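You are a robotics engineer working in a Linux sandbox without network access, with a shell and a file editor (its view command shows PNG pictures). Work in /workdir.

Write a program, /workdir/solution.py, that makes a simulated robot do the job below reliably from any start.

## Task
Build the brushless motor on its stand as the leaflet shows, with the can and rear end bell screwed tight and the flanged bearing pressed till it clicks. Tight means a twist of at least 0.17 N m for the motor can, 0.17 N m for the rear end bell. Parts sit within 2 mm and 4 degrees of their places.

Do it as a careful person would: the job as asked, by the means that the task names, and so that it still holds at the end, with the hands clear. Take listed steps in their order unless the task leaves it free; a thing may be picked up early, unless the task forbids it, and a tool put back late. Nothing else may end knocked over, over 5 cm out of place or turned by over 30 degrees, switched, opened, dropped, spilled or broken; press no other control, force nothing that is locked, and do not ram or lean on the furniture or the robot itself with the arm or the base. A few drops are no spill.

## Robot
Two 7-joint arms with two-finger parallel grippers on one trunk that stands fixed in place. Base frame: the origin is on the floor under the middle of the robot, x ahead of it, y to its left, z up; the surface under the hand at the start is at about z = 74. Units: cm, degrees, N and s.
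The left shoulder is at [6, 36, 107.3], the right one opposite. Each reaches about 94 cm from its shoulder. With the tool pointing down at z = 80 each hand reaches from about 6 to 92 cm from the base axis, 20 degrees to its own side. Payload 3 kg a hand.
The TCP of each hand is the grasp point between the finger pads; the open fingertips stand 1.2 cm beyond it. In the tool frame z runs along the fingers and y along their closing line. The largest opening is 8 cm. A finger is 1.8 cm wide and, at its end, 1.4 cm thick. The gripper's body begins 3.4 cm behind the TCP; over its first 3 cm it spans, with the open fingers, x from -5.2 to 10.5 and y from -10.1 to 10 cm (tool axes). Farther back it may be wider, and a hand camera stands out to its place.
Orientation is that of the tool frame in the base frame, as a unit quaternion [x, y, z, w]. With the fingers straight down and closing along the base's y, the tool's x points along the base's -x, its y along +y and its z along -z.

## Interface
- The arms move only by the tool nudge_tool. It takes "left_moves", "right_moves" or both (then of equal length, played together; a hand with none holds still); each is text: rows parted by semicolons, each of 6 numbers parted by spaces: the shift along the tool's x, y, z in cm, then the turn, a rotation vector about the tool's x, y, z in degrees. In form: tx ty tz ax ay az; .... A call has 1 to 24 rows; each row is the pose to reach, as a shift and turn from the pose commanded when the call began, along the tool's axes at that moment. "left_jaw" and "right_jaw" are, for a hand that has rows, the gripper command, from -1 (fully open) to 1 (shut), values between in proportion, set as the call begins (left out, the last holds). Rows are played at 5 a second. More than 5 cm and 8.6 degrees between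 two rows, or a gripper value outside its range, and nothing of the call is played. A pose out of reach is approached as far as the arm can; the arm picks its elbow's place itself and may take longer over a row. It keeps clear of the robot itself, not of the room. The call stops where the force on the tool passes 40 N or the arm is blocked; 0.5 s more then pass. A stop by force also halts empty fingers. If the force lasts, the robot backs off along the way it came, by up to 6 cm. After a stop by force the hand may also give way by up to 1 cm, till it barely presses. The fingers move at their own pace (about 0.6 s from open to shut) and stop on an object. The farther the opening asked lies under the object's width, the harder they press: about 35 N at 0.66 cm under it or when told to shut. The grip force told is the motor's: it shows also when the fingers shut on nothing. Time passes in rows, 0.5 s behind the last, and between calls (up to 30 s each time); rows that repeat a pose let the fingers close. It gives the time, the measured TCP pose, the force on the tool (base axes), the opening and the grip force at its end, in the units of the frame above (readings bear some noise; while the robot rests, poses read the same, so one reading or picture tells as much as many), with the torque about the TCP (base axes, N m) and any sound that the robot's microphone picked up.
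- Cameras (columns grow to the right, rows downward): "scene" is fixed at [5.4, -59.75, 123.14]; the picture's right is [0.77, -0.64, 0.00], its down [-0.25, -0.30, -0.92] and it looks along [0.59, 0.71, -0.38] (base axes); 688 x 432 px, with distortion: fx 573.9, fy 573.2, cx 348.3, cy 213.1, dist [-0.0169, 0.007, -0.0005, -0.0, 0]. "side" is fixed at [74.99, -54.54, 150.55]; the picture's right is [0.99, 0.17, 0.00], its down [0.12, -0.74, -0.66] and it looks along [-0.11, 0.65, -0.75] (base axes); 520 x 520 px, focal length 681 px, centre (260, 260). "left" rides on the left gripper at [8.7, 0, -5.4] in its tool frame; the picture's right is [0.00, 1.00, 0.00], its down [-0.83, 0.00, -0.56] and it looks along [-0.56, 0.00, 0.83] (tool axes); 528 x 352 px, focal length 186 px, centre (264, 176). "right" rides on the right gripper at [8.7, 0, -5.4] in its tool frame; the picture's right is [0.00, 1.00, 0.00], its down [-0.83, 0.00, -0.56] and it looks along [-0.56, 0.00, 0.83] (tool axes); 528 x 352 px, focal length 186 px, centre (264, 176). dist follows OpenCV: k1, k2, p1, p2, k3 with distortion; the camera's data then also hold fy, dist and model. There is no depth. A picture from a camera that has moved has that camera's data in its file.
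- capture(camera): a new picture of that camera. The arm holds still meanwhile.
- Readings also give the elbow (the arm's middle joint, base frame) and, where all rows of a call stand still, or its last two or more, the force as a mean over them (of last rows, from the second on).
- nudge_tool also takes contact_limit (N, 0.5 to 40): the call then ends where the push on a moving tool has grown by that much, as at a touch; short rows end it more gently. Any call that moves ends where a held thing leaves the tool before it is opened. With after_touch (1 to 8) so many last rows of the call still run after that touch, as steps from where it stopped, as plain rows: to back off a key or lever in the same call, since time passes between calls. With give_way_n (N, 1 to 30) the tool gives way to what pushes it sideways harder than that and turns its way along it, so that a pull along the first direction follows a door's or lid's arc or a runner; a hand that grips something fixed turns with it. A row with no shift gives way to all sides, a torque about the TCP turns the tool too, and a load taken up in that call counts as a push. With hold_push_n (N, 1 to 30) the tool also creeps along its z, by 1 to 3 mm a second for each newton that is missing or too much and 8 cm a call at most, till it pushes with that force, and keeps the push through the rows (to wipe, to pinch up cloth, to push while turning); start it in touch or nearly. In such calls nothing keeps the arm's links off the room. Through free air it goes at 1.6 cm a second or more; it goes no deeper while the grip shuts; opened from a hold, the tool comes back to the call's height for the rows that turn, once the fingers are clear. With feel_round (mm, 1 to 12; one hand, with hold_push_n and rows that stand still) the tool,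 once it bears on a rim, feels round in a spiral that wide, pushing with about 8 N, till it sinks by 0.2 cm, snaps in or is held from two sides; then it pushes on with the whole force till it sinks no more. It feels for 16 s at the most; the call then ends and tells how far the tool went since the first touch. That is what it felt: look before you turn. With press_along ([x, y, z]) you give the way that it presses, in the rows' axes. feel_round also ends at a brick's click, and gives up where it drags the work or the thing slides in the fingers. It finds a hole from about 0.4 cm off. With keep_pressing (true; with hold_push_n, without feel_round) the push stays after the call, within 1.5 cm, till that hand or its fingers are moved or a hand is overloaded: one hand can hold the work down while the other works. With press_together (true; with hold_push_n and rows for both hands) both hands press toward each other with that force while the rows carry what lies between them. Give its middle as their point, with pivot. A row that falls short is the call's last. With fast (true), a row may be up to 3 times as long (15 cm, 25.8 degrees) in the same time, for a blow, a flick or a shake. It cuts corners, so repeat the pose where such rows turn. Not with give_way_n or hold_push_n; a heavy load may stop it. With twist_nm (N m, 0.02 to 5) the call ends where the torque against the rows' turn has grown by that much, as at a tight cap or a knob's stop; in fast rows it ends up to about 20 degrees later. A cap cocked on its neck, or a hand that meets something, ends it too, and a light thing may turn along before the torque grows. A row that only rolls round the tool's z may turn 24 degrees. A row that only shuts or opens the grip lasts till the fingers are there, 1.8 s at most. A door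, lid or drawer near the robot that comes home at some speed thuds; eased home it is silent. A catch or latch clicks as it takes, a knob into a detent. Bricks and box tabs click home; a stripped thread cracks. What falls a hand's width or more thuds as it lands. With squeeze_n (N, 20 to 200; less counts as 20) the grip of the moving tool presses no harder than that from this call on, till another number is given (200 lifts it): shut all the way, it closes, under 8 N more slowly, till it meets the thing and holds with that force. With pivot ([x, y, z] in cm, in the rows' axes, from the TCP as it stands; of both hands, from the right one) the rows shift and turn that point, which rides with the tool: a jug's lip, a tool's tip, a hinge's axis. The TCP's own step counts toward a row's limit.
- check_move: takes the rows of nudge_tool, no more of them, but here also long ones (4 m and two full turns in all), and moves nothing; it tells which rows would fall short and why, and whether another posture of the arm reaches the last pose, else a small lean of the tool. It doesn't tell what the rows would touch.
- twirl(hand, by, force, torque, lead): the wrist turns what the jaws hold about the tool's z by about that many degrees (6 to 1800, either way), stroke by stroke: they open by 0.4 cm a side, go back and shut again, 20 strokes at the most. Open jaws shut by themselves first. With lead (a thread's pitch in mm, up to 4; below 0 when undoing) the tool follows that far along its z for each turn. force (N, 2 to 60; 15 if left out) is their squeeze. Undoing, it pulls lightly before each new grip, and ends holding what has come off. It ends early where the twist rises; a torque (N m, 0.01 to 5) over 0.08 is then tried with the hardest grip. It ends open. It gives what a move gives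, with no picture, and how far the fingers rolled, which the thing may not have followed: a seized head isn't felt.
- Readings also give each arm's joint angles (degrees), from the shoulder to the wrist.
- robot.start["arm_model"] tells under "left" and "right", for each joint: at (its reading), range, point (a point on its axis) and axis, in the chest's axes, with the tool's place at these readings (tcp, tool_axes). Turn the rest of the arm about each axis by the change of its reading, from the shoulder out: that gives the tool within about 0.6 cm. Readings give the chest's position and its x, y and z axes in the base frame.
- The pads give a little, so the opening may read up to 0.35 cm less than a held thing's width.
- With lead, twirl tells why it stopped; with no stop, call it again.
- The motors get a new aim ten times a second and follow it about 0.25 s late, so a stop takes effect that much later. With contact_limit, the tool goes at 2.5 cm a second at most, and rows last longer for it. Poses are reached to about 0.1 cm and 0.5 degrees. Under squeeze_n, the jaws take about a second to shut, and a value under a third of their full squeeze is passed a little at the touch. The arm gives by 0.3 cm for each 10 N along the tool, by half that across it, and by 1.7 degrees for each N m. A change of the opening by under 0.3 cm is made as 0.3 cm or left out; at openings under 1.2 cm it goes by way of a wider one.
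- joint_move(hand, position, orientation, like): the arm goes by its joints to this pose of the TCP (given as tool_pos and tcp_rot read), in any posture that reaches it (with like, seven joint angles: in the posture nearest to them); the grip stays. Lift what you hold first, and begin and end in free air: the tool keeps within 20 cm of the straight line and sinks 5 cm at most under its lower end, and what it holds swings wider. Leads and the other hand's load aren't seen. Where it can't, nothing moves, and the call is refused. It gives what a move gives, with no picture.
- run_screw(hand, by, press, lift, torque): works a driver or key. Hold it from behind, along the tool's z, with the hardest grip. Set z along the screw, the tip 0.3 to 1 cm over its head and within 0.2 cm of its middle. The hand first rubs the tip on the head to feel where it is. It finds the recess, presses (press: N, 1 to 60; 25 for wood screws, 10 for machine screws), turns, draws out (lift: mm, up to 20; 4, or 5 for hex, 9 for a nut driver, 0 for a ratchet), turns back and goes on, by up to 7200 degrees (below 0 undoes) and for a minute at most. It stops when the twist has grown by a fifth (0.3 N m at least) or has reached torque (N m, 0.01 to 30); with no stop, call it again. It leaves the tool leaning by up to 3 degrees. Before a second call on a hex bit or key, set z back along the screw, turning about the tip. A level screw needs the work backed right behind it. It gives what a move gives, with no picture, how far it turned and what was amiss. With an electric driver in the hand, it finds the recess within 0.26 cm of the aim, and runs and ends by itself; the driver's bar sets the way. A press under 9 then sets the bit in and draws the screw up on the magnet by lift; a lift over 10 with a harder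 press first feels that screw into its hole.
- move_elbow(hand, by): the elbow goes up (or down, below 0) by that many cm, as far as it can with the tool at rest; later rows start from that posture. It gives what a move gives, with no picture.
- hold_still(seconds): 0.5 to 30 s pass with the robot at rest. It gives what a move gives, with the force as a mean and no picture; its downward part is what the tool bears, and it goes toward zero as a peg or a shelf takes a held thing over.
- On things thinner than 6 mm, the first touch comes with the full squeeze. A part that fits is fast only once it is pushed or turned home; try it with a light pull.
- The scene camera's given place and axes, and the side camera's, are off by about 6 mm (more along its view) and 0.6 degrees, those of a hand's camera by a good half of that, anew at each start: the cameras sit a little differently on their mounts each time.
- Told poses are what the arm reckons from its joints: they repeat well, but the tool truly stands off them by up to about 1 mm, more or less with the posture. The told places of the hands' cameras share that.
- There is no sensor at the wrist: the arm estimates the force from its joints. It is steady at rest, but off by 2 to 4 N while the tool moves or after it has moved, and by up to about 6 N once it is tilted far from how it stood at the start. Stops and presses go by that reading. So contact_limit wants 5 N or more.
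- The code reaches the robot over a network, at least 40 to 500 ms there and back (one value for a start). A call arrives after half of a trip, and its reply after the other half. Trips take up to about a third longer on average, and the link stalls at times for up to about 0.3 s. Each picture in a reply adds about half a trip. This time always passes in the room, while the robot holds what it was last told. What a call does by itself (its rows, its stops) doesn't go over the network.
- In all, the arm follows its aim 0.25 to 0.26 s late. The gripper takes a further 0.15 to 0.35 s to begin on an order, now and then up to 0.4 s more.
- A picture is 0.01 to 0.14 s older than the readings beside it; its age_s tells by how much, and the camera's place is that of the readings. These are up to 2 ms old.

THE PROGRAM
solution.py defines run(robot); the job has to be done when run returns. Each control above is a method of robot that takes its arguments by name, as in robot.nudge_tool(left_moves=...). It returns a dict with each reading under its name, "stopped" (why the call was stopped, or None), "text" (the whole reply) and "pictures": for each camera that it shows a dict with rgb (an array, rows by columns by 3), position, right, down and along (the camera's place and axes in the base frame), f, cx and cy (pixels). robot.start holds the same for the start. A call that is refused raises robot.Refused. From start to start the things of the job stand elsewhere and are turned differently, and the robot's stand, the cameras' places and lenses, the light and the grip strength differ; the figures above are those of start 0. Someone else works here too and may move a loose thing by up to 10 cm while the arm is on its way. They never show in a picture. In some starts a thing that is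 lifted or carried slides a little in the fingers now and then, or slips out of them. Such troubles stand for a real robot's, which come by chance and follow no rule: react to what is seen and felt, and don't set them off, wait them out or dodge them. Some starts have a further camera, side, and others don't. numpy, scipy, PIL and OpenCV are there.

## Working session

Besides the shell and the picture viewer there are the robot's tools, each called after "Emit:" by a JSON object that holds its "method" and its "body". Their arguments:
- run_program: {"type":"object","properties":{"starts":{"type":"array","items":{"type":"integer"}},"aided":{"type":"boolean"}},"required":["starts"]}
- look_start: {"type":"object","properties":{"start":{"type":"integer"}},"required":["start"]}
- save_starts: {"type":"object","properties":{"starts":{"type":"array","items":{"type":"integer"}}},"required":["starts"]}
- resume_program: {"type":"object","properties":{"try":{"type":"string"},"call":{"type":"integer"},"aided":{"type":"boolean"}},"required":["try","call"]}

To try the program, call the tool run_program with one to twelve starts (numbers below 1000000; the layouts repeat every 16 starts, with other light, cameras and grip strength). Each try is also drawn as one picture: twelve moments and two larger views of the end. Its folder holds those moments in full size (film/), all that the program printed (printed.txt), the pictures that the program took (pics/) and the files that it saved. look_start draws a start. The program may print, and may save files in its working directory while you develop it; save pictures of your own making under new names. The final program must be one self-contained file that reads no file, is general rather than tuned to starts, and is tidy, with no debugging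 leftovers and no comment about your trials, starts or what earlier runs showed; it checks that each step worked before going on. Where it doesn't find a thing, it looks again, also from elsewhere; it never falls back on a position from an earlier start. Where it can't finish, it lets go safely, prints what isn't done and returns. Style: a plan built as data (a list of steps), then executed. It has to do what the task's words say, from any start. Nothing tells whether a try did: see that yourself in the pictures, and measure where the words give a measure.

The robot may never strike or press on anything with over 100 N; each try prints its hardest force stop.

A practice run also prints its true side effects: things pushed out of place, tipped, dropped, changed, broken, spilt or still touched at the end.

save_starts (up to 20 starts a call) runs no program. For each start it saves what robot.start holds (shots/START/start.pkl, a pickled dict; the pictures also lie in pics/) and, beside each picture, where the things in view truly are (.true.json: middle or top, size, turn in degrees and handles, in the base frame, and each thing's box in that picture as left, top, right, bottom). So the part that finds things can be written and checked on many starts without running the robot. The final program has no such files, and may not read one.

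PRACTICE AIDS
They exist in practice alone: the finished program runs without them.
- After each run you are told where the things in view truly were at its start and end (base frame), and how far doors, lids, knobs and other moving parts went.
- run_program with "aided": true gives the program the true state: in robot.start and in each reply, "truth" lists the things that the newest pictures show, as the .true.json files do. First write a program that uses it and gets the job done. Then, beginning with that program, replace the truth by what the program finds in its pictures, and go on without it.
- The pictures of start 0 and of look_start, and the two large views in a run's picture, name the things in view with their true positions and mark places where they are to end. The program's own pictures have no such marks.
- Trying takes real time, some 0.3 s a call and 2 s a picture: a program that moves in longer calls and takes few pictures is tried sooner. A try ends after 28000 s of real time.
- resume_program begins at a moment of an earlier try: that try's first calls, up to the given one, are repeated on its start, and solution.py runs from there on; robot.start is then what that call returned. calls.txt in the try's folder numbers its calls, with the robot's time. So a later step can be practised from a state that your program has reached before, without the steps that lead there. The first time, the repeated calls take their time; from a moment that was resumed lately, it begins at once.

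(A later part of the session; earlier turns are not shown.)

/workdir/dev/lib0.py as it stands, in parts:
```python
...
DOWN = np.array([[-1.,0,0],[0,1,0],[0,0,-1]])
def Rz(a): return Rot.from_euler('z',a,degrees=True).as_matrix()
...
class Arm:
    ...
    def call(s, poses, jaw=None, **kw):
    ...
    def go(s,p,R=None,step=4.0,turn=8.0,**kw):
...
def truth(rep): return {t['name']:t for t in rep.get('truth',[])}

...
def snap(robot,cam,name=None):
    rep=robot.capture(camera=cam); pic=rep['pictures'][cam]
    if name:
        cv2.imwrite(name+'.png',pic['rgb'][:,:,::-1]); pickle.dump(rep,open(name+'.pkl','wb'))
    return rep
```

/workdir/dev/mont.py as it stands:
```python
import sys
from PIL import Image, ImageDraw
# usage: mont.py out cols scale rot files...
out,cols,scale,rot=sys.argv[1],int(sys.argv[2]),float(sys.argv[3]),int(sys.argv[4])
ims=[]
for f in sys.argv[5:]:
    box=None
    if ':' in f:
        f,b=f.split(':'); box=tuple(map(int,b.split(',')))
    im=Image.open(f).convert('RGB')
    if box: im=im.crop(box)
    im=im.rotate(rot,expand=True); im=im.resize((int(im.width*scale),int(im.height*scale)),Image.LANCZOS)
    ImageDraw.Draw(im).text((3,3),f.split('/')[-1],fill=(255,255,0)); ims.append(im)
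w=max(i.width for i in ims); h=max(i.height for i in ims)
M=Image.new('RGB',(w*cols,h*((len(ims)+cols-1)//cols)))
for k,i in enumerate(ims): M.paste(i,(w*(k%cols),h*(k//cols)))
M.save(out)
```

View /workdir/v/a.png

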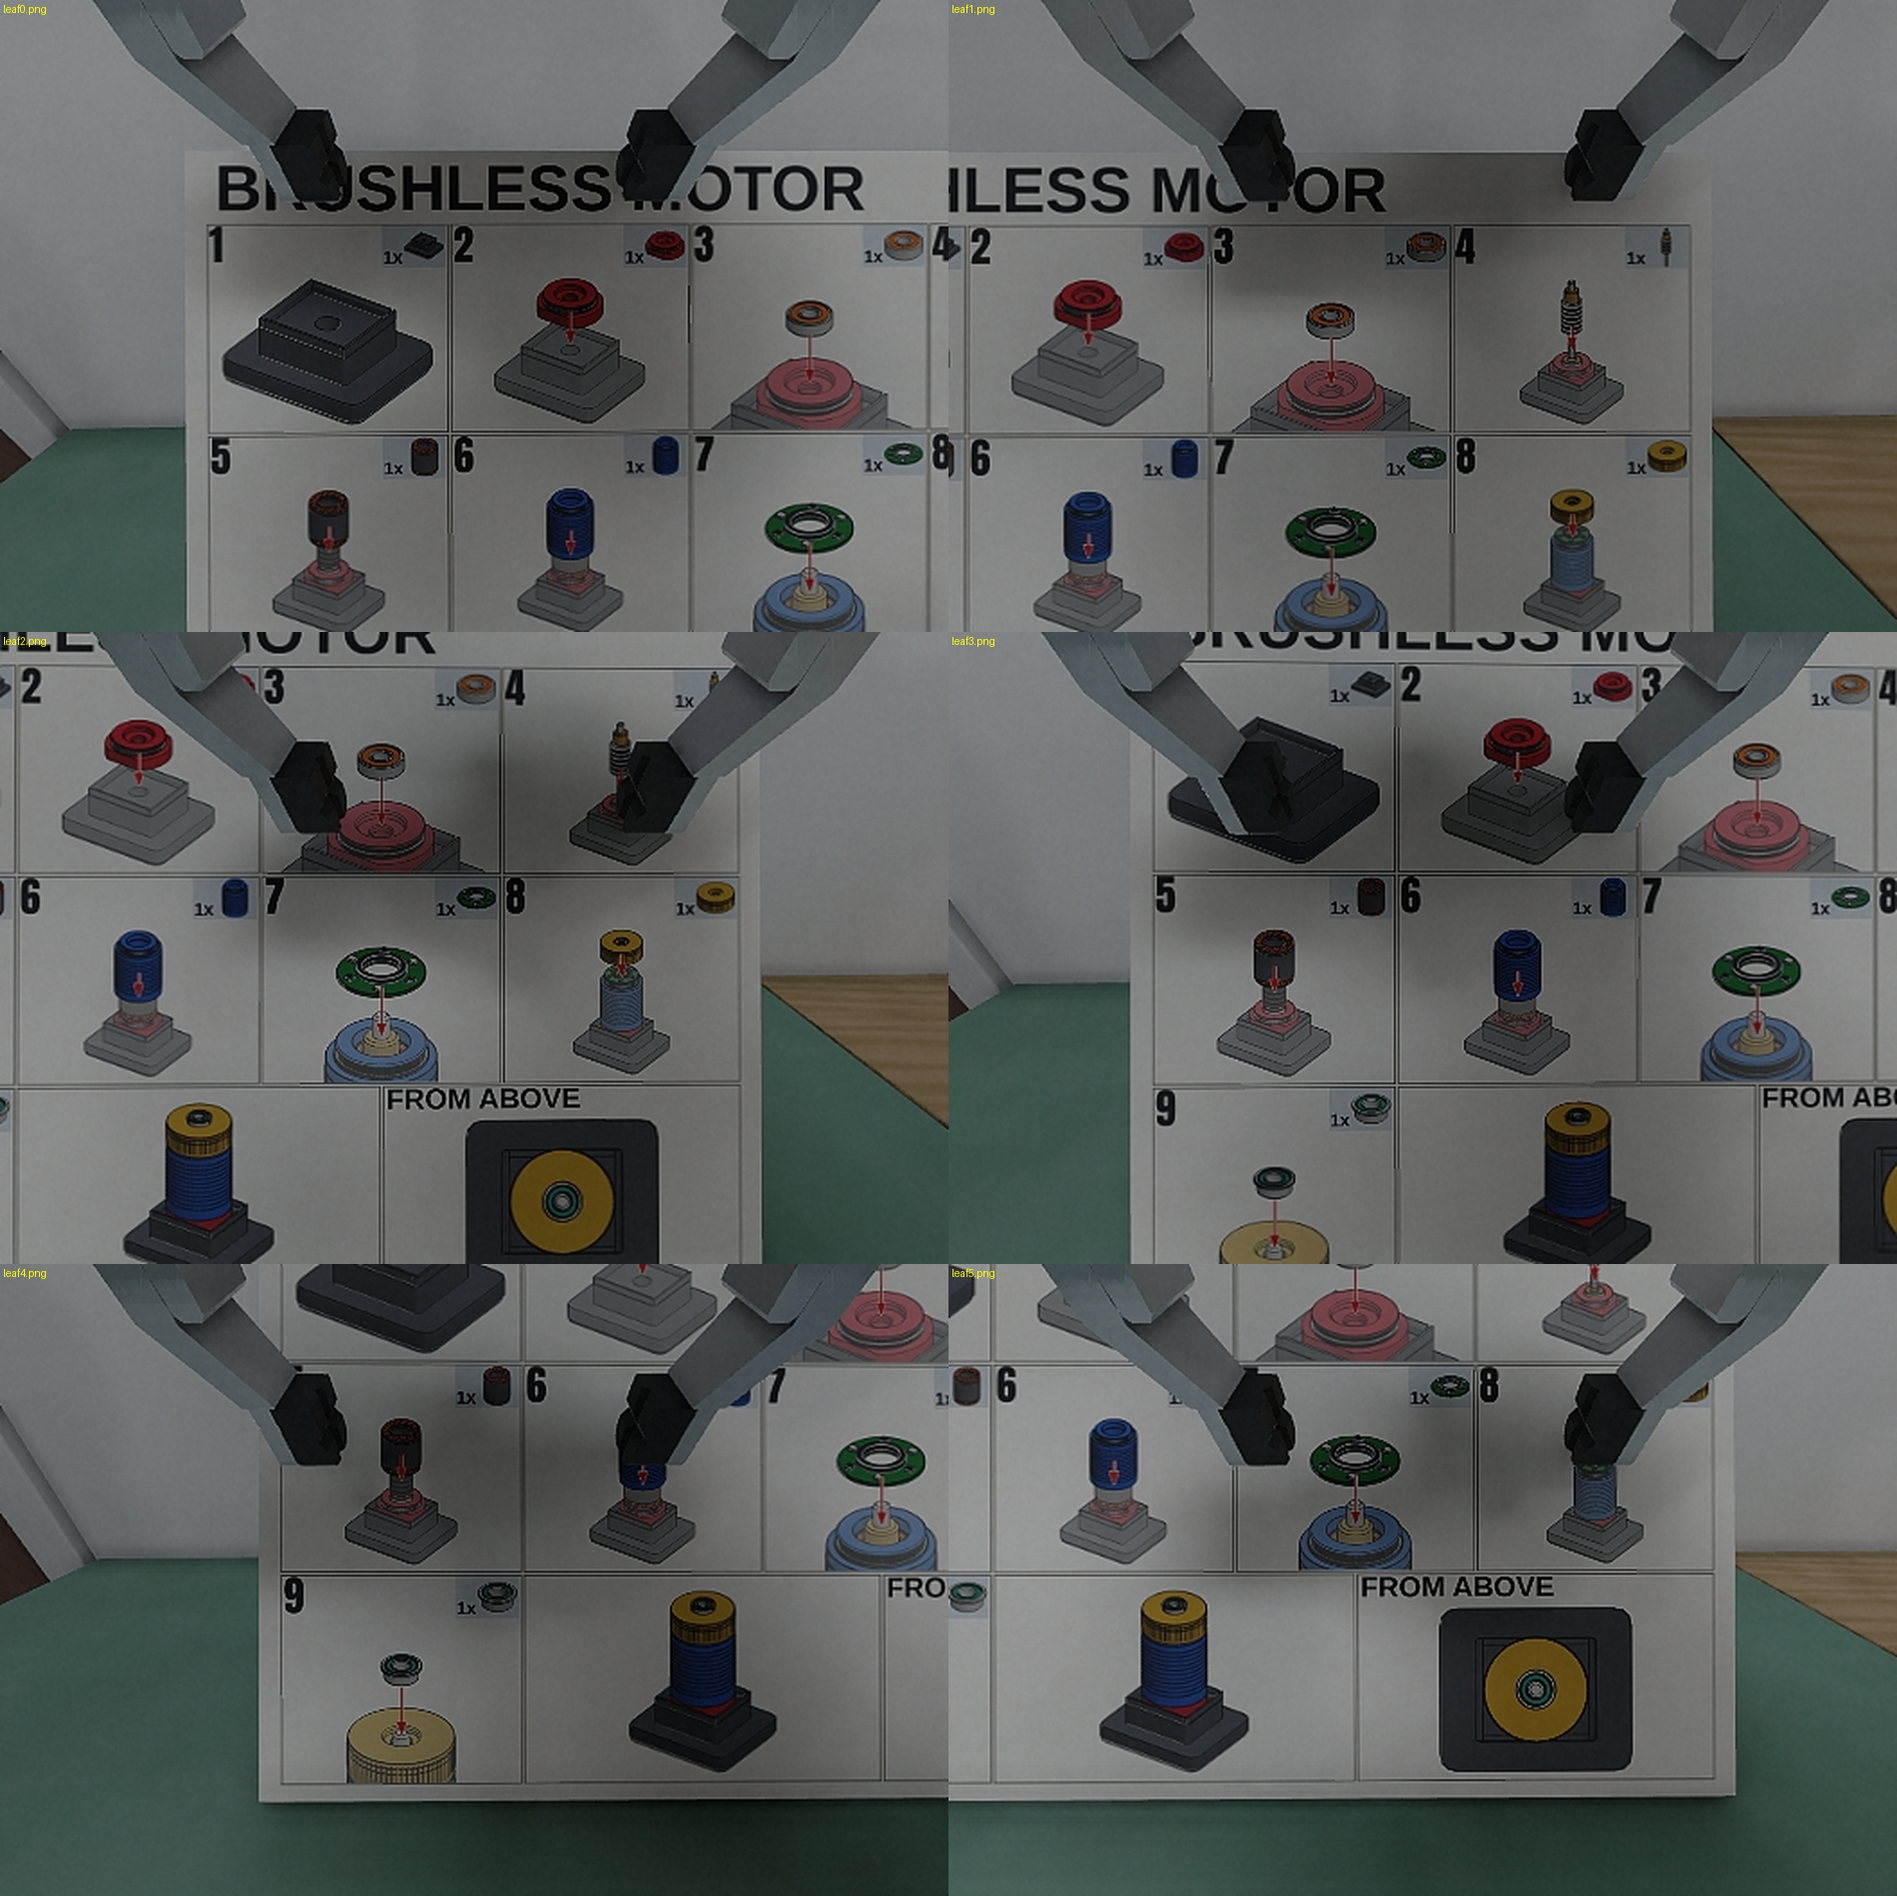

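```bash
cd /workdir; P=runs/003_start1; python3 dev/mont.py v/a.png 3 1.25 0 $P/{motor_stand,front_end_bell,large_bearing,rotor}{0,1,2}.png;  python3 dev/mont.py v/b.png 3 1.25 0 $P/{stator,motor_can,sensor_board,rear_end_bell,flanged_bearing}{0,1,2}.png
```

```text
(no output)
```

View /workdir/v/a.png

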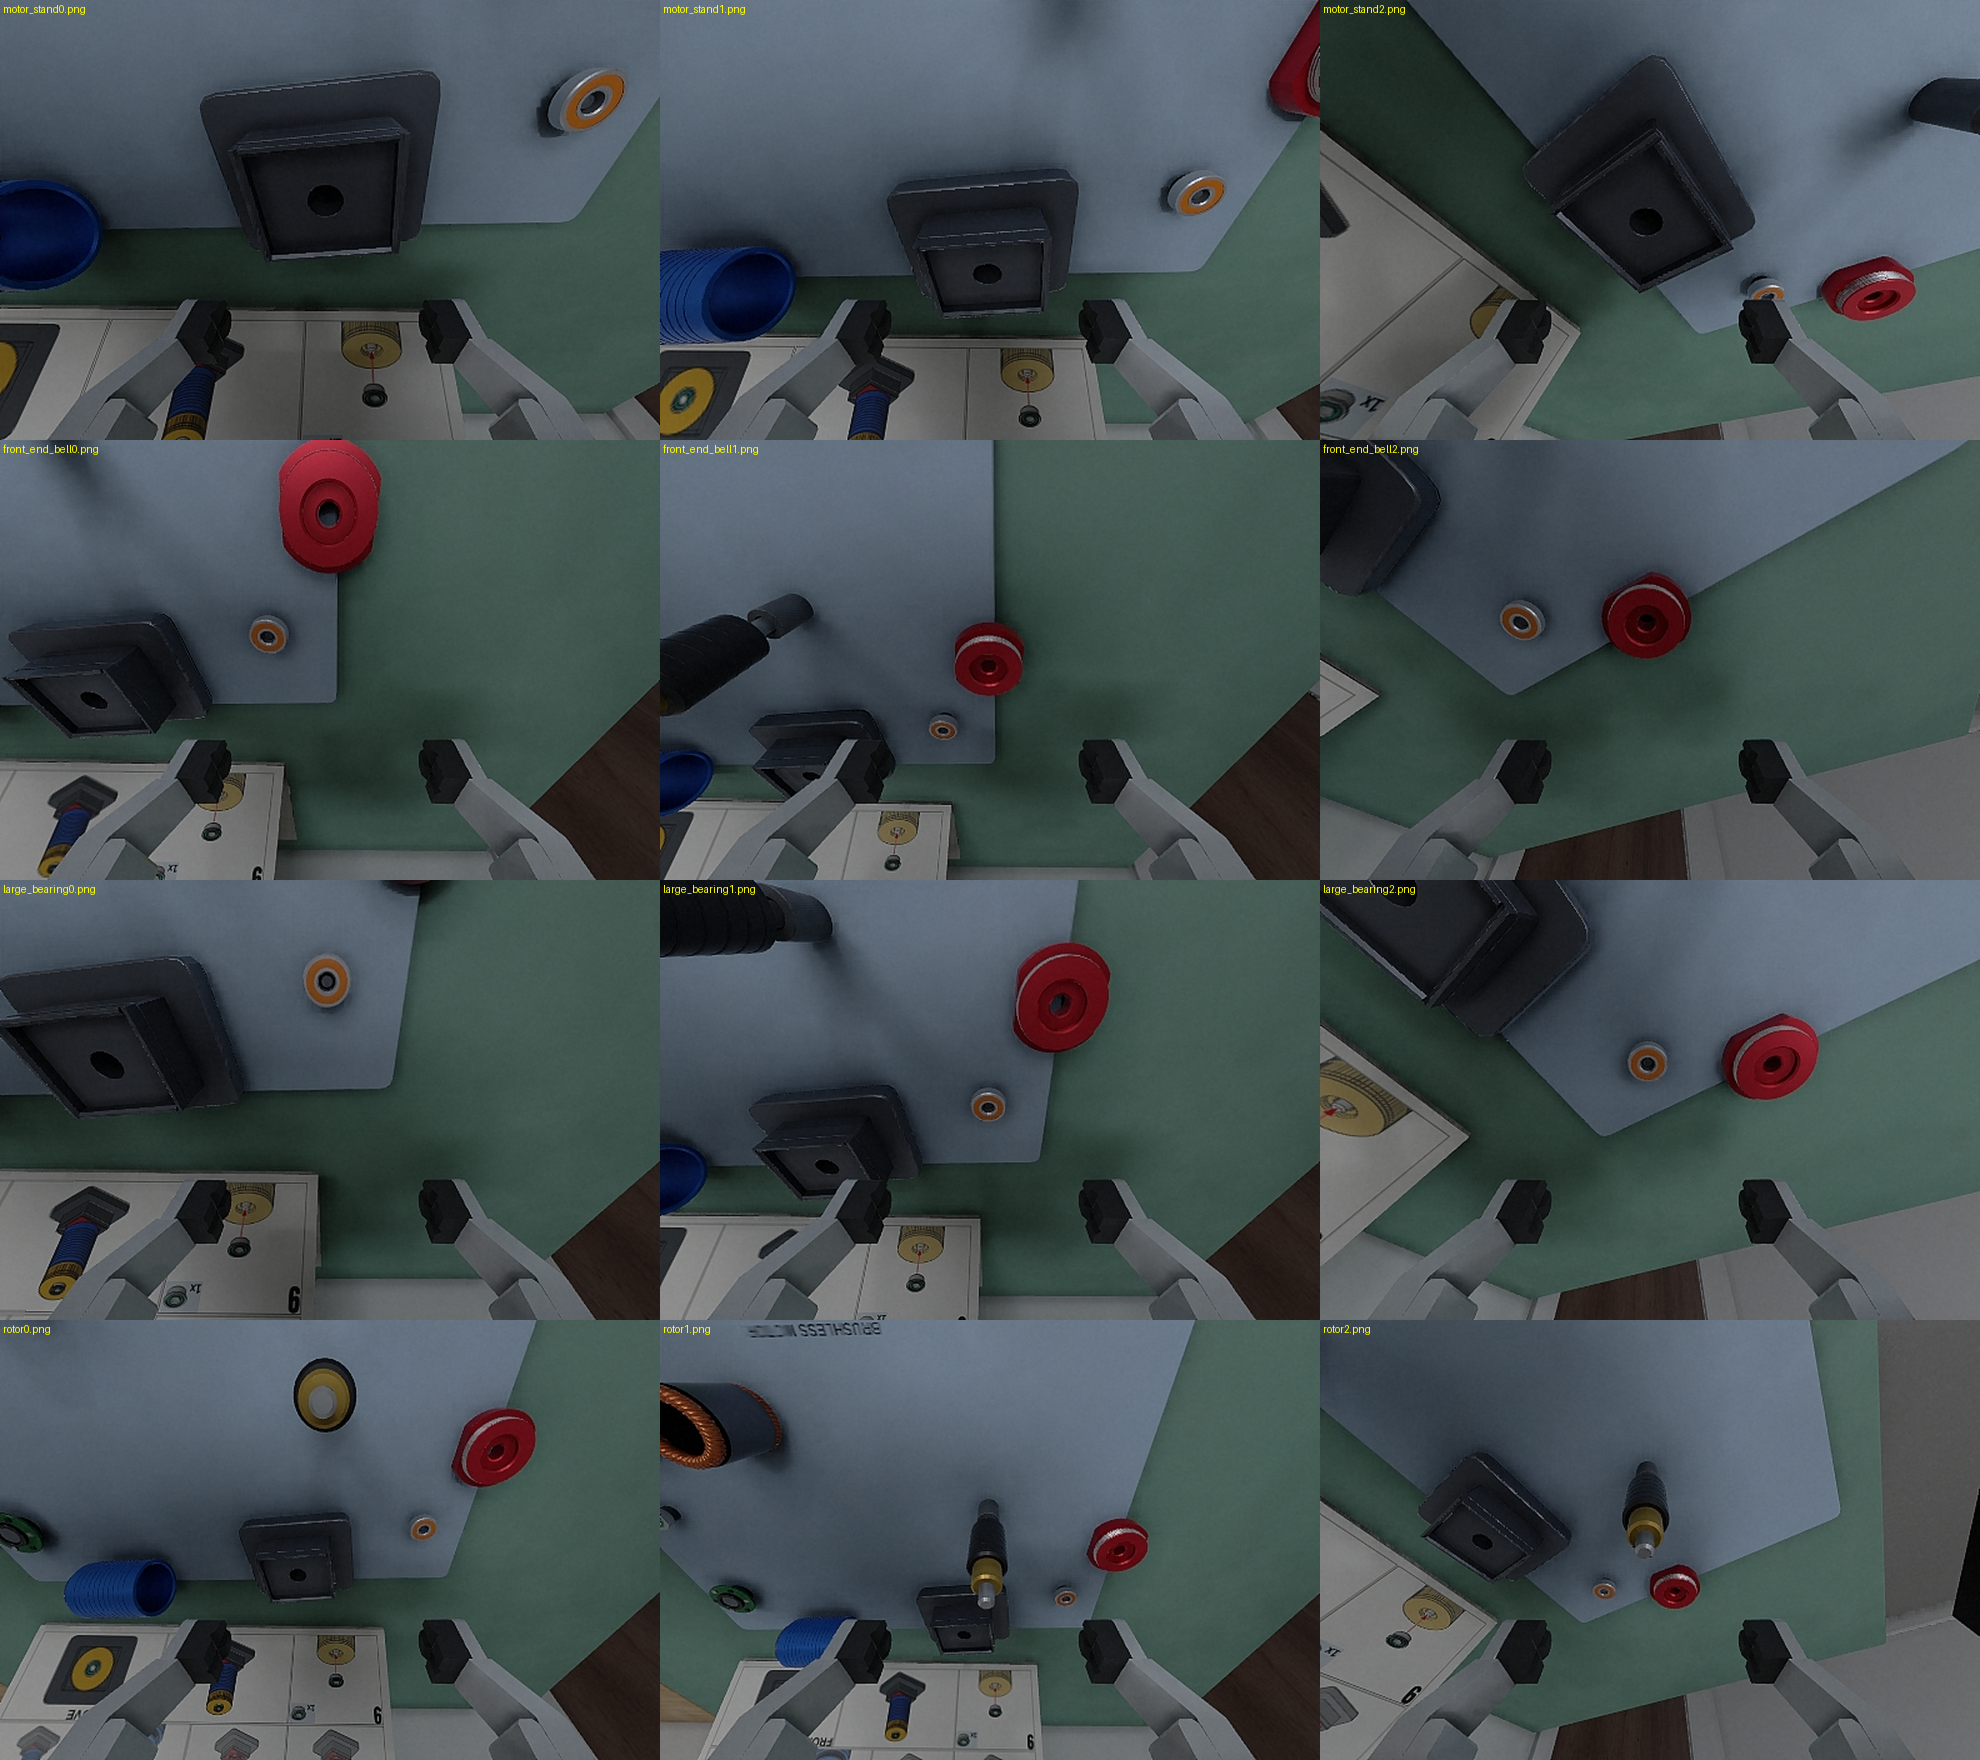

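View /workdir/v/b.png

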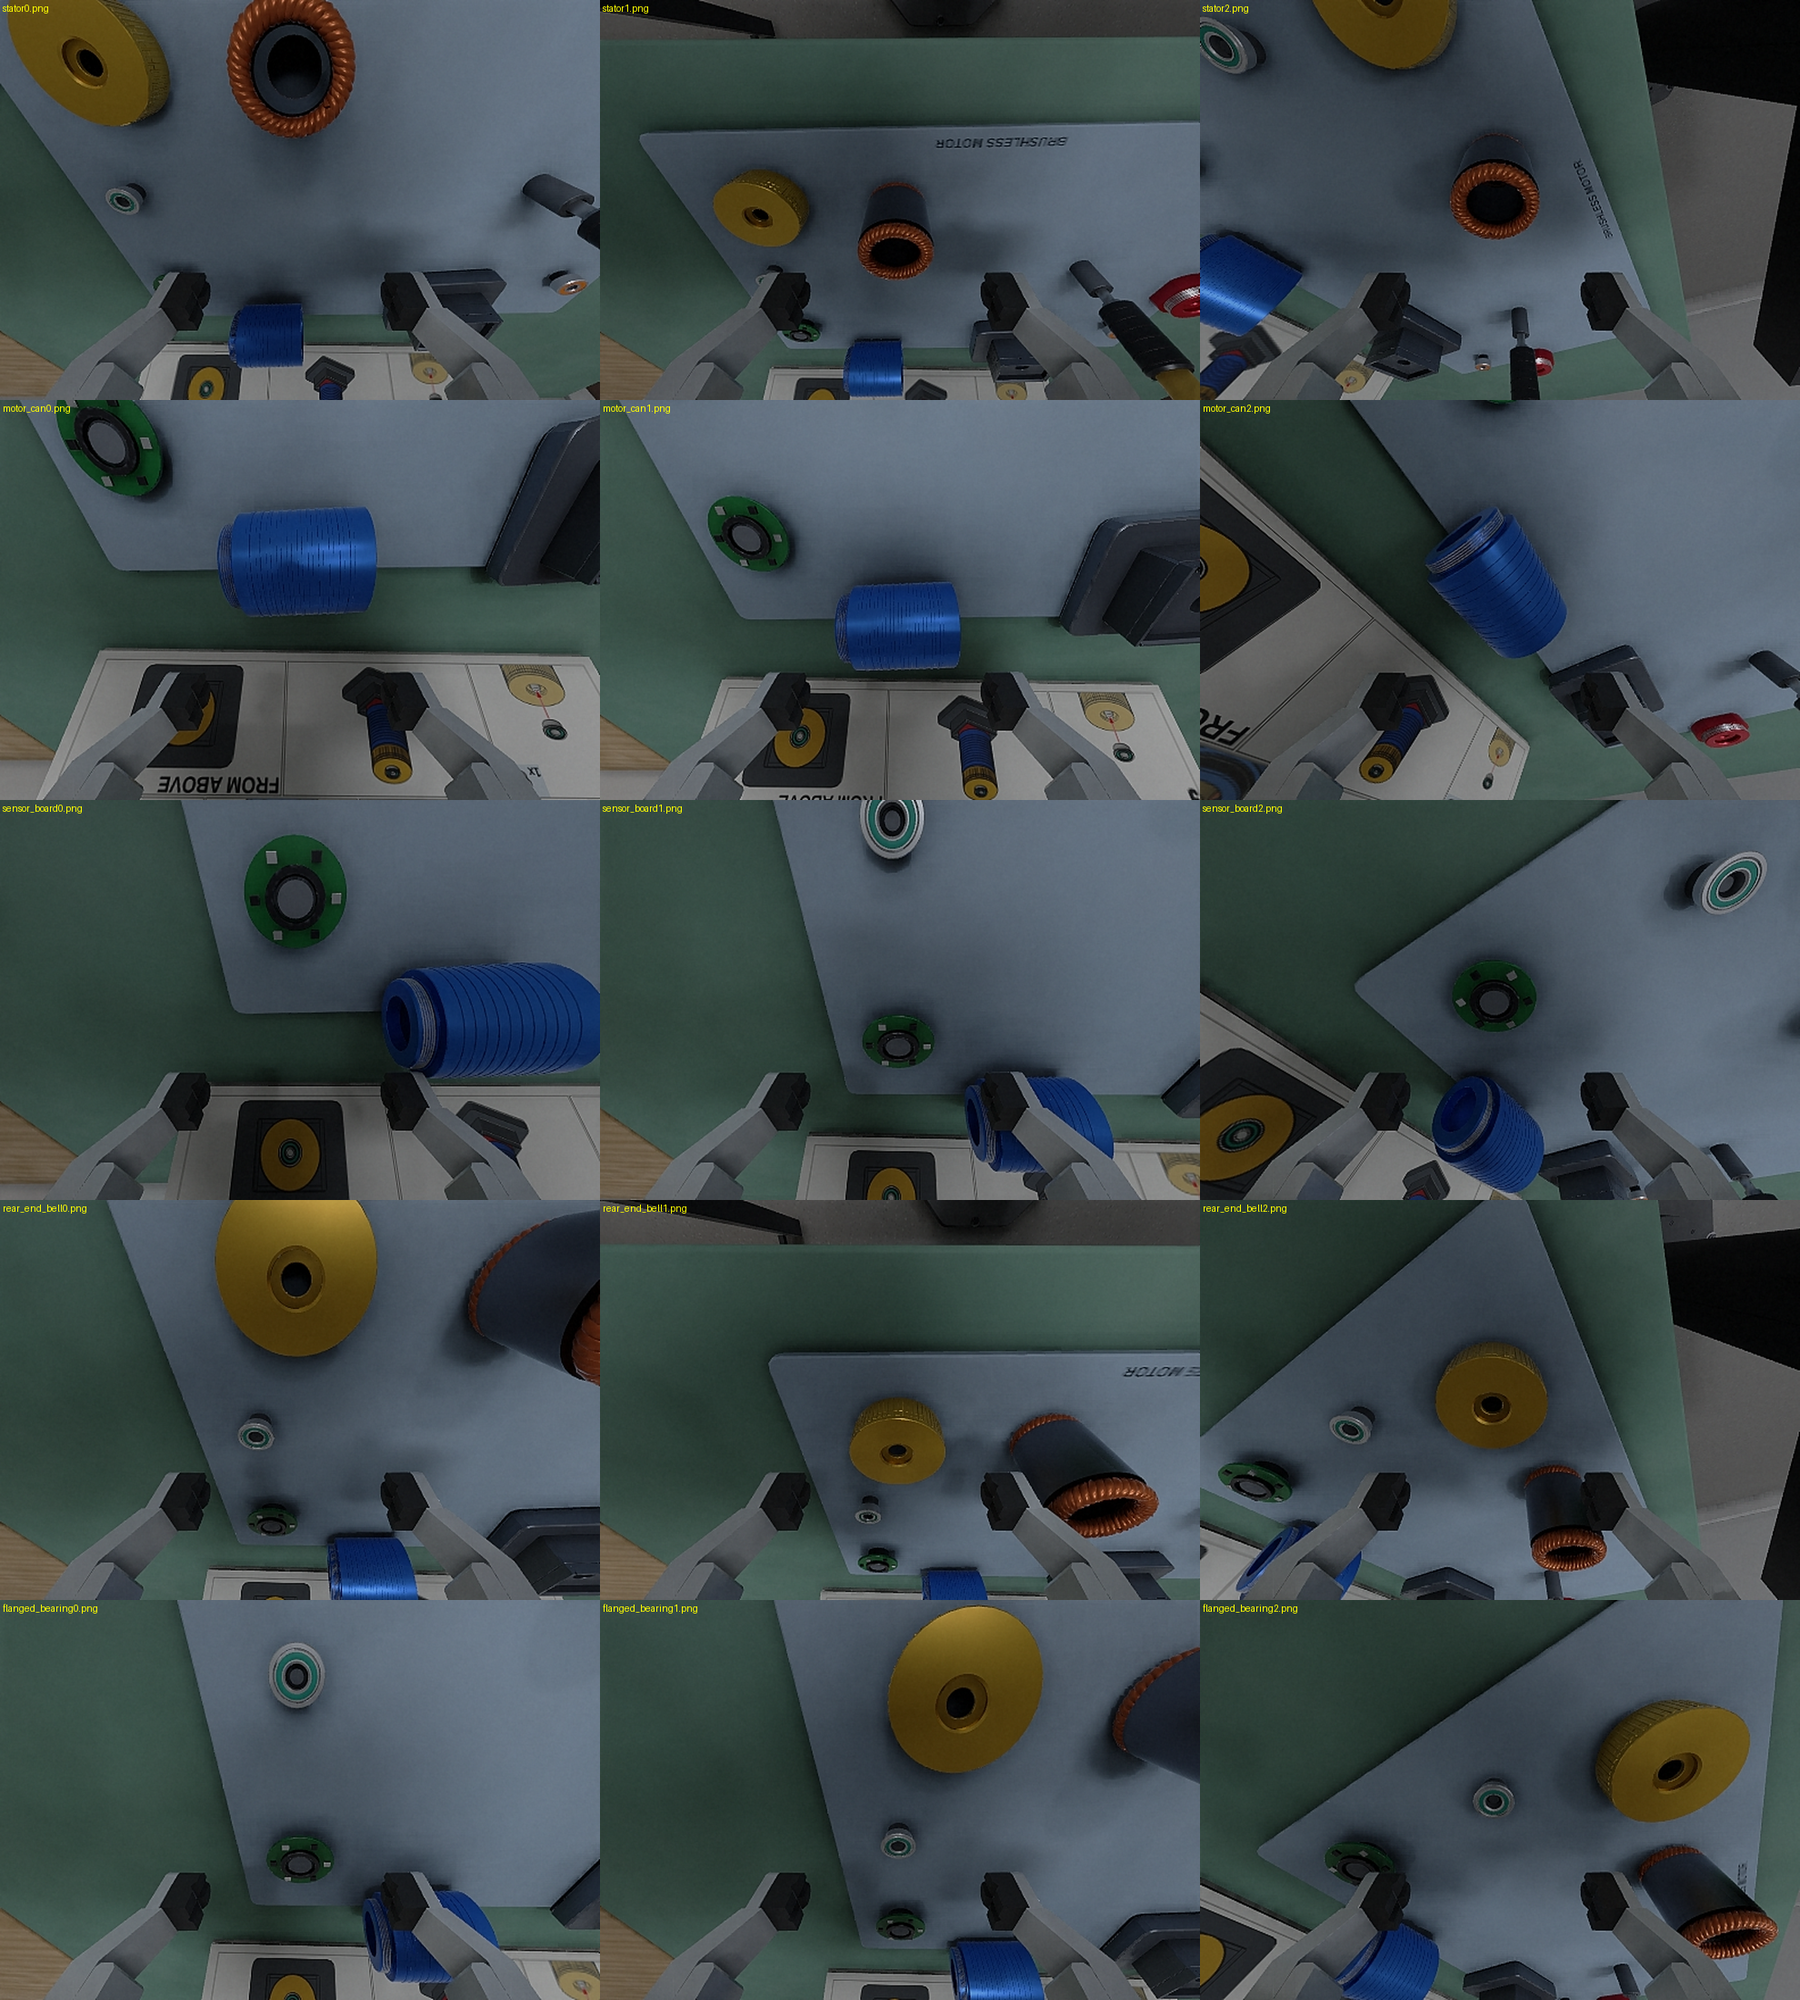

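```bash
cd /workdir && cat >> dev/lib0.py <<'EOF'
def jaw(w): return float(np.clip(1-w/4,-1,1))
def settle(A,p,R=None):
    p=np.array(p,float); A.go(p,R)
    for i in range(2):
        e=p-A.p
        if np.linalg.norm(e)<0.03: break
        A.call([(A.cp+e,A.cR)]*2)
def grip(A,j,n=1,**kw): return A.call([(A.cp,A.cR)]*n,jaw=j,**kw)
def show(A,tag,names=()):
    T=truth(A.rep)
    print(tag,'t',A.rep['time'],'p',A.p,'cmd',A.cp.round(2),'f',A.f,'m',A.m,'w',A.w,'gf',A.rep[A.n+'_grip_force'])
    for n in names:
        if n in T: print('      ',n,T[n]['centre'],T[n]['yaw'],T[n]['tilt'],T[n]['foot_top_z'])
EOF
cat > dev/e3.py <<'EOF'
def run(robot):
    L=Arm(robot,'left'); R=Arm(robot,'right')
    T=truth(robot.start)
    L.go([45,40,105])
    S=np.array(T['motor stand']['centre']); sy=T['motor stand']['yaw']
    N=('motor stand','front end bell')
    B=np.array(T['front end bell']['centre']); by=T['front end bell']['yaw']-180
    R.go([B[0],B[1],92],Rz(by)@DOWN,jaw=jaw(6))
    settle(R,[B[0],B[1],74.8+0.6+1.2]); show(R,'at bell',N); snap(robot,'right','a0')
    grip(R,1,squeeze_n=30); show(R,'gripped',N); snap(robot,'right','a1')
    R.go([B[0],B[1],92]); show(R,'lifted',N)
    R.go([S[0],S[1],92],Rz(sy-180)@DOWN)
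    settle(R,[S[0],S[1],78.6+1.8+0.6]); show(R,'above',N); snap(robot,'right','a2')
    R.go(R.cp-[0,0,1.8],step=0.2,contact_limit=6); show(R,'down',N); snap(robot,'right','a3')
    grip(R,jaw(5.5)); show(R,'open',N)
    R.go(R.cp+[0,0,4]); snap(robot,'right','a4'); show(R,'up',N)
    N=('motor stand','front end bell','large bearing')
    B=np.array(T['large bearing']['centre'])
    R.go([B[0],B[1],92],DOWN,jaw=jaw(4))
    settle(R,[B[0],B[1],75.4+0.3+1.2]); show(R,'at bearing',N); snap(robot,'right','b0')
    grip(R,1,squeeze_n=20); show(R,'gripped',N); snap(robot,'right','b1')
    R.go([B[0],B[1],85]); show(R,'lifted',N)
    R.go([S[0],S[1],85])
    settle(R,[S[0],S[1],79.8+1.5+0.3]); show(R,'above',N); snap(robot,'right','b2')
    R.go(R.cp-[0,0,1.4],step=0.2,contact_limit=6); show(R,'down',N); snap(robot,'right','b3')
    grip(R,jaw(3.5)); show(R,'open',N)
    R.go(R.cp+[0,0,3]); snap(robot,'right','b4'); show(R,'up',N)
EOF
cat dev/lib0.py dev/e3.py > solution.py
```

```text
(no output)
```

Emit:
{"method": "run_program", "body": {"starts": [1], "aided": true}}

```text
start 1: the program ran to its end; ended at 40 s after 37 calls; force stops 0; side effects: none; picture: runs/004_start1/film.png
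truly, at the start (base frame, cm): motor stand middle [58.1, 0.6, 76.7], turned 95.0 degrees; front end bell middle [48.9, 14.2, 75.6], turned 177.0 degrees; large bearing middle [54.9, 10.7, 75.7], turned -89.0 degrees; rotor middle [45.5, 3.1, 79.8], turned -89.0 degrees; stator middle [39.0, -12.6, 77.2], turned 52.0 degrees; sensor board middle [55.5, -23.3, 75.9], turned -89.0 degrees; motor can middle [60.4, -15.4, 77.3], turned -1.0 degrees; rear end bell middle [38.7, -21.2, 75.7], turned -127.0 degrees; flanged bearing middle [46.0, -23.4, 75.7], turned -89.0 degrees; blue parts board middle [47.7, -6.4, 75.6], turned -89.0 degrees; motor leaflet middle [79.5, -11.4, 87.3], turned -91.0 degrees
truly, at the end (base frame, cm): motor stand middle [58.1, 0.6, 76.7], turned 95.0 degrees; front end bell middle [58.1, 0.6, 78.8], turned 95.0 degrees; large bearing middle [58.1, 0.6, 79.5], turned -90.0 degrees; rotor middle [45.5, 3.1, 79.8], turned -89.0 degrees; stator middle [39.0, -12.6, 77.2], turned 52.0 degrees; sensor board middle [55.5, -23.3, 75.9], turned -89.0 degrees; motor can middle [60.7, -15.4, 77.3], turned 3.0 degrees; rear end bell middle [38.7, -21.2, 75.7], turned -127.0 degrees; flanged bearing middle [46.0, -23.4, 75.7], turned -89.0 degrees; blue parts board middle [47.7, -6.4, 75.6], turned -89.0 degrees; motor leaflet middle [79.5, -11.4, 87.3], turned -91.0 degrees
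.46 gf 0.0
       motor stand [58.1, 0.6, 76.7] 95.0 0 [74.8, 78.6]
       front end bell [58.1, 0.6, 78.8] 96.0 0 [78.0, 79.6]
at bearing t 28.7 p [54.83 10.75 76.94] cmd [54.85 10.71 76.95] f [ 0.8 -1.4 -2.2] m [0.02 0.07 0.07] w 4.16 gf 0.0
       motor stand [58.1, 0.6, 76.7] 95.0 0 [74.8, 78.6]
       front end bell [58.1, 0.6, 78.8] 96.0 0 [78.0, 79.6]
       large bearing [54.9, 10.7, 75.7] -89.0 0 [75.4, 76.1]
gripped t 30.7 p [54.83 10.75 76.93] cmd [54.85 10.71 76.95] f [ 0.8 -1.9 -2.4] m [0.11 0.02 0.03] w 2.08 gf 22.1
       motor stand [58.1, 0.6, 76.7] 95.0 0 [74.8, 78.6]
       front end bell [58.1, 0.6, 78.8] 96.0 0 [78.0, 79.6]
       large bearing [54.9, 10.7, 75.8] -89.0 1 [75.4, 76.1]
lifted t 32.0 p [54.88 10.66 84.99] cmd [54.9 10.7 85. ] f [ 1.9  0.1 -4.1] m [-0.08  0.13 -0.1 ] w 2.05 gf 20.9
       motor stand [58.1, 0.6, 76.7] 95.0 0 [74.8, 78.6]
       front end bell [58.1, 0.6, 78.8] 96.0 0 [78.0, 79.6]
       large bearing [55.0, 10.6, 83.8] -89.0 0 [83.5, 84.2]
above t 35.9 p [58.15  0.59 81.57] cmd [58.13  0.64 81.64] f [ 0.6 -1.1 -2.6] m [ 0.03  0.06 -0.12] w 2.05 gf 21.2
       motor stand [58.1, 0.6, 76.7] 95.0 0 [74.8, 78.6]
       front end bell [58.1, 0.6, 78.8] 96.0 0 [78.0, 79.6]
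       large bearing [58.2, 0.5, 80.4] -89.0 0 [80.1, 80.8]
stopped stopped in row 8 (right hand): the force on the tool changed by as much as was asked; the commanded pose now lies on the row's line, as far along as the tool got
   > stopped in row 8 (right hand): the force on the tool changed by as much as was asked; the commanded pose now lies on the row's line, as far along as the tool got
down t 38.1 p [58.13  0.64 80.86] cmd [58.13  0.64 80.86] f [ 2.1  1.  -1.7] m [-0.15  0.2  -0.13] w 2.05 gf 21.2
       motor stand [58.1, 0.6, 76.7] 95.0 0 [74.8, 78.6]
       front end bell [58.1, 0.6, 78.8] 95.0 0 [78.0, 79.6]
       large bearing [58.2, 0.6, 79.7] -89.0 7 [79.2, 80.2]
open t 39.3 p [58.13  0.64 80.87] cmd [58.13  0.64 80.86] f [1.5 1.4 0.1] m [-0.17  0.1  -0.09] w 3.56 gf 0.0
       motor stand [58.1, 0.6, 76.7] 95.0 0 [74.8, 78.6]
       front end bell [58.1, 0.6, 78.8] 95.0 0 [78.0, 79.6]
       large bearing [58.1, 0.6, 79.5] -90.0 0 [79.2, 79.9]
up t 40.1 p [58.14  0.64 83.77] cmd [58.13  0.64 83.86] f [ 2.2 -0.8 -2.2] m [-0.02  0.3  -0.07] w 3.56 gf 0.0
       motor stand [58.1, 0.6, 76.7] 95.0 0 [74.8, 78.6]
       front end bell [58.1, 0.6, 78.8] 95.0 0 [78.0, 79.6]
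       large bearing [58.1, 0.6, 79.5] -90.0 0 [79.2, 79.9]
```

```bash
cd /workdir; P=$(ls -d runs/* | tail -1); cat $P/printed.txt; python3 dev/mont.py v/a.png 4 2 0 $(for k in a1 a2 a3 a4 b1 b2 b3 b4; do echo $P/$k.png:154,150,374,330; done)
```

```text
at bell t 8.4 p [48.93 14.19 76.51] cmd [48.91 14.19 76.54] f [ 1.9 -0.9 -1. ] m [-0.02  0.14  0.06] w 6.01 gf 0.1
       motor stand [58.1, 0.6, 76.7] 95.0 0 [74.8, 78.6]
       front end bell [48.9, 14.2, 75.6] 177.0 0 [74.8, 76.4]
gripped t 10.6 p [48.91 14.18 76.57] cmd [48.91 14.19 76.54] f [ 1.3 -1.7 -0.7] m [ 0.05  0.1  -0.02] w 4.16 gf 26.4
       motor stand [58.1, 0.6, 76.7] 95.0 0 [74.8, 78.6]
       front end bell [48.9, 14.1, 75.7] 177.0 2 [74.8, 76.6]
lifted t 12.1 p [48.94 14.13 91.96] cmd [48.9 14.2 92. ] f [ 1.  -0.8 -2.2] m [-0.06  0.04 -0.12] w 4.16 gf 26.6
       motor stand [58.1, 0.6, 76.7] 95.0 0 [74.8, 78.6]
       front end bell [49.0, 14.1, 91.1] 177.0 2 [90.2, 91.9]
above t 18.1 p [58.14  0.62 81.  ] cmd [58.06  0.61 81.01] f [ 0.7 -0.4 -2.1] m [-0.03 -0.09 -0.11] w 4.16 gf 26.5
       motor stand [58.1, 0.6, 76.7] 95.0 0 [74.8, 78.6]
       front end bell [58.1, 0.5, 80.1] 96.0 2 [79.3, 81.0]
stopped stopped in row 8 (right hand): the force on the tool changed by as much as was asked; the commanded pose now lies on the row's line, as far along as the tool got
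   > stopped in row 8 (right hand): the force on the tool changed by as much as was asked; the commanded pose now lies on the row's line, as far along as the tool got
down t 20.4 p [58.12  0.61 79.87] cmd [58.12  0.61 79.87] f [ 1.5  1.2 -1.1] m [-0.16  0.   -0.05] w 4.16 gf 26.4
       motor stand [58.1, 0.6, 76.7] 95.0 0 [74.8, 78.6]
       front end bell [58.1, 0.5, 79.0] 96.0 2 [78.1, 79.9]
open t 21.6 p [58.12  0.6  79.86] cmd [58.12  0.61 79.87] f [ 1.3  1.1 -1.6] m [-0.2   0.01 -0.06] w 5.46 gf 0.1
       motor stand [58.1, 0.6, 76.7] 95.0 0 [74.8, 78.6]
       front end bell [58.1, 0.6, 78.8] 96.0 0 [78.0, 79.6]
up t 22.5 p [58.06  0.56 83.87] cmd [58.12  0.61 83.87] f [ 1.7  1.1 -1.7] m [-0.16  0.18 -0.06] w 5.46 gf 0.0
       motor stand [58.1, 0.6, 76.7] 95.0 0 [74.8, 78.6]
       front end bell [58.1, 0.6, 78.8] 96.0 0 [78.0, 79.6]
at bearing t 28.7 p [54.83 10.75 76.94] cmd [54.85 10.71 76.95] f [ 0.8 -1.4 -2.2] m [0.02 0.07 0.07] w 4.16 gf 0.0
       motor stand [58.1, 0.6, 76.7] 95.0 0 [74.8, 78.6]
       front end bell [58.1, 0.6, 78.8] 96.0 0 [78.0, 79.6]
       large bearing [54.9, 10.7, 75.7] -89.0 0 [75.4, 76.1]
gripped t 30.7 p [54.83 10.75 76.93] cmd [54.85 10.71 76.95] f [ 0.8 -1.9 -2.4] m [0.11 0.02 0.03] w 2.08 gf 22.1
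       motor stand [58.1, 0.6, 76.7] 95.0 0 [74.8, 78.6]
       front end bell [58.1, 0.6, 78.8] 96.0 0 [78.0, 79.6]
       large bearing [54.9, 10.7, 75.8] -89.0 1 [75.4, 76.1]
lifted t 32.0 p [54.88 10.66 84.99] cmd [54.9 10.7 85. ] f [ 1.9  0.1 -4.1] m [-0.08  0.13 -0.1 ] w 2.05 gf 20.9
       motor stand [58.1, 0.6, 76.7] 95.0 0 [74.8, 78.6]
       front end bell [58.1, 0.6, 78.8] 96.0 0 [78.0, 79.6]
       large bearing [55.0, 10.6, 83.8] -89.0 0 [83.5, 84.2]
above t 35.9 p [58.15  0.59 81.57] cmd [58.13  0.64 81.64] f [ 0.6 -1.1 -2.6] m [ 0.03  0.06 -0.12] w 2.05 gf 21.2
       motor stand [58.1, 0.6, 76.7] 95.0 0 [74.8, 78.6]
       front end bell [58.1, 0.6, 78.8] 96.0 0 [78.0, 79.6]
       large bearing [58.2, 0.5, 80.4] -89.0 0 [80.1, 80.8]
stopped stopped in row 8 (right hand): the force on the tool changed by as much as was asked; the commanded pose now lies on the row's line, as far along as the tool got
   > stopped in row 8 (right hand): the force on the tool changed by as much as was asked; the commanded pose now lies on the row's line, as far along as the tool got
down t 38.1 p [58.13  0.64 80.86] cmd [58.13  0.64 80.86] f [ 2.1  1.  -1.7] m [-0.15  0.2  -0.13] w 2.05 gf 21.2
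       motor stand [58.1, 0.6, 76.7] 95.0 0 [74.8, 78.6]
       front end bell [58.1, 0.6, 78.8] 95.0 0 [78.0, 79.6]
       large bearing [58.2, 0.6, 79.7] -89.0 7 [79.2, 80.2]
open t 39.3 p [58.13  0.64 80.87] cmd [58.13  0.64 80.86] f [1.5 1.4 0.1] m [-0.17  0.1  -0.09] w 3.56 gf 0.0
       motor stand [58.1, 0.6, 76.7] 95.0 0 [74.8, 78.6]
       front end bell [58.1, 0.6, 78.8] 95.0 0 [78.0, 79.6]
       large bearing [58.1, 0.6, 79.5] -90.0 0 [79.2, 79.9]
up t 40.1 p [58.14  0.64 83.77] cmd [58.13  0.64 83.86] f [ 2.2 -0.8 -2.2] m [-0.02  0.3  -0.07] w 3.56 gf 0.0
       motor stand [58.1, 0.6, 76.7] 95.0 0 [74.8, 78.6]
       front end bell [58.1, 0.6, 78.8] 95.0 0 [78.0, 79.6]
       large bearing [58.1, 0.6, 79.5] -90.0 0 [79.2, 79.9]
```

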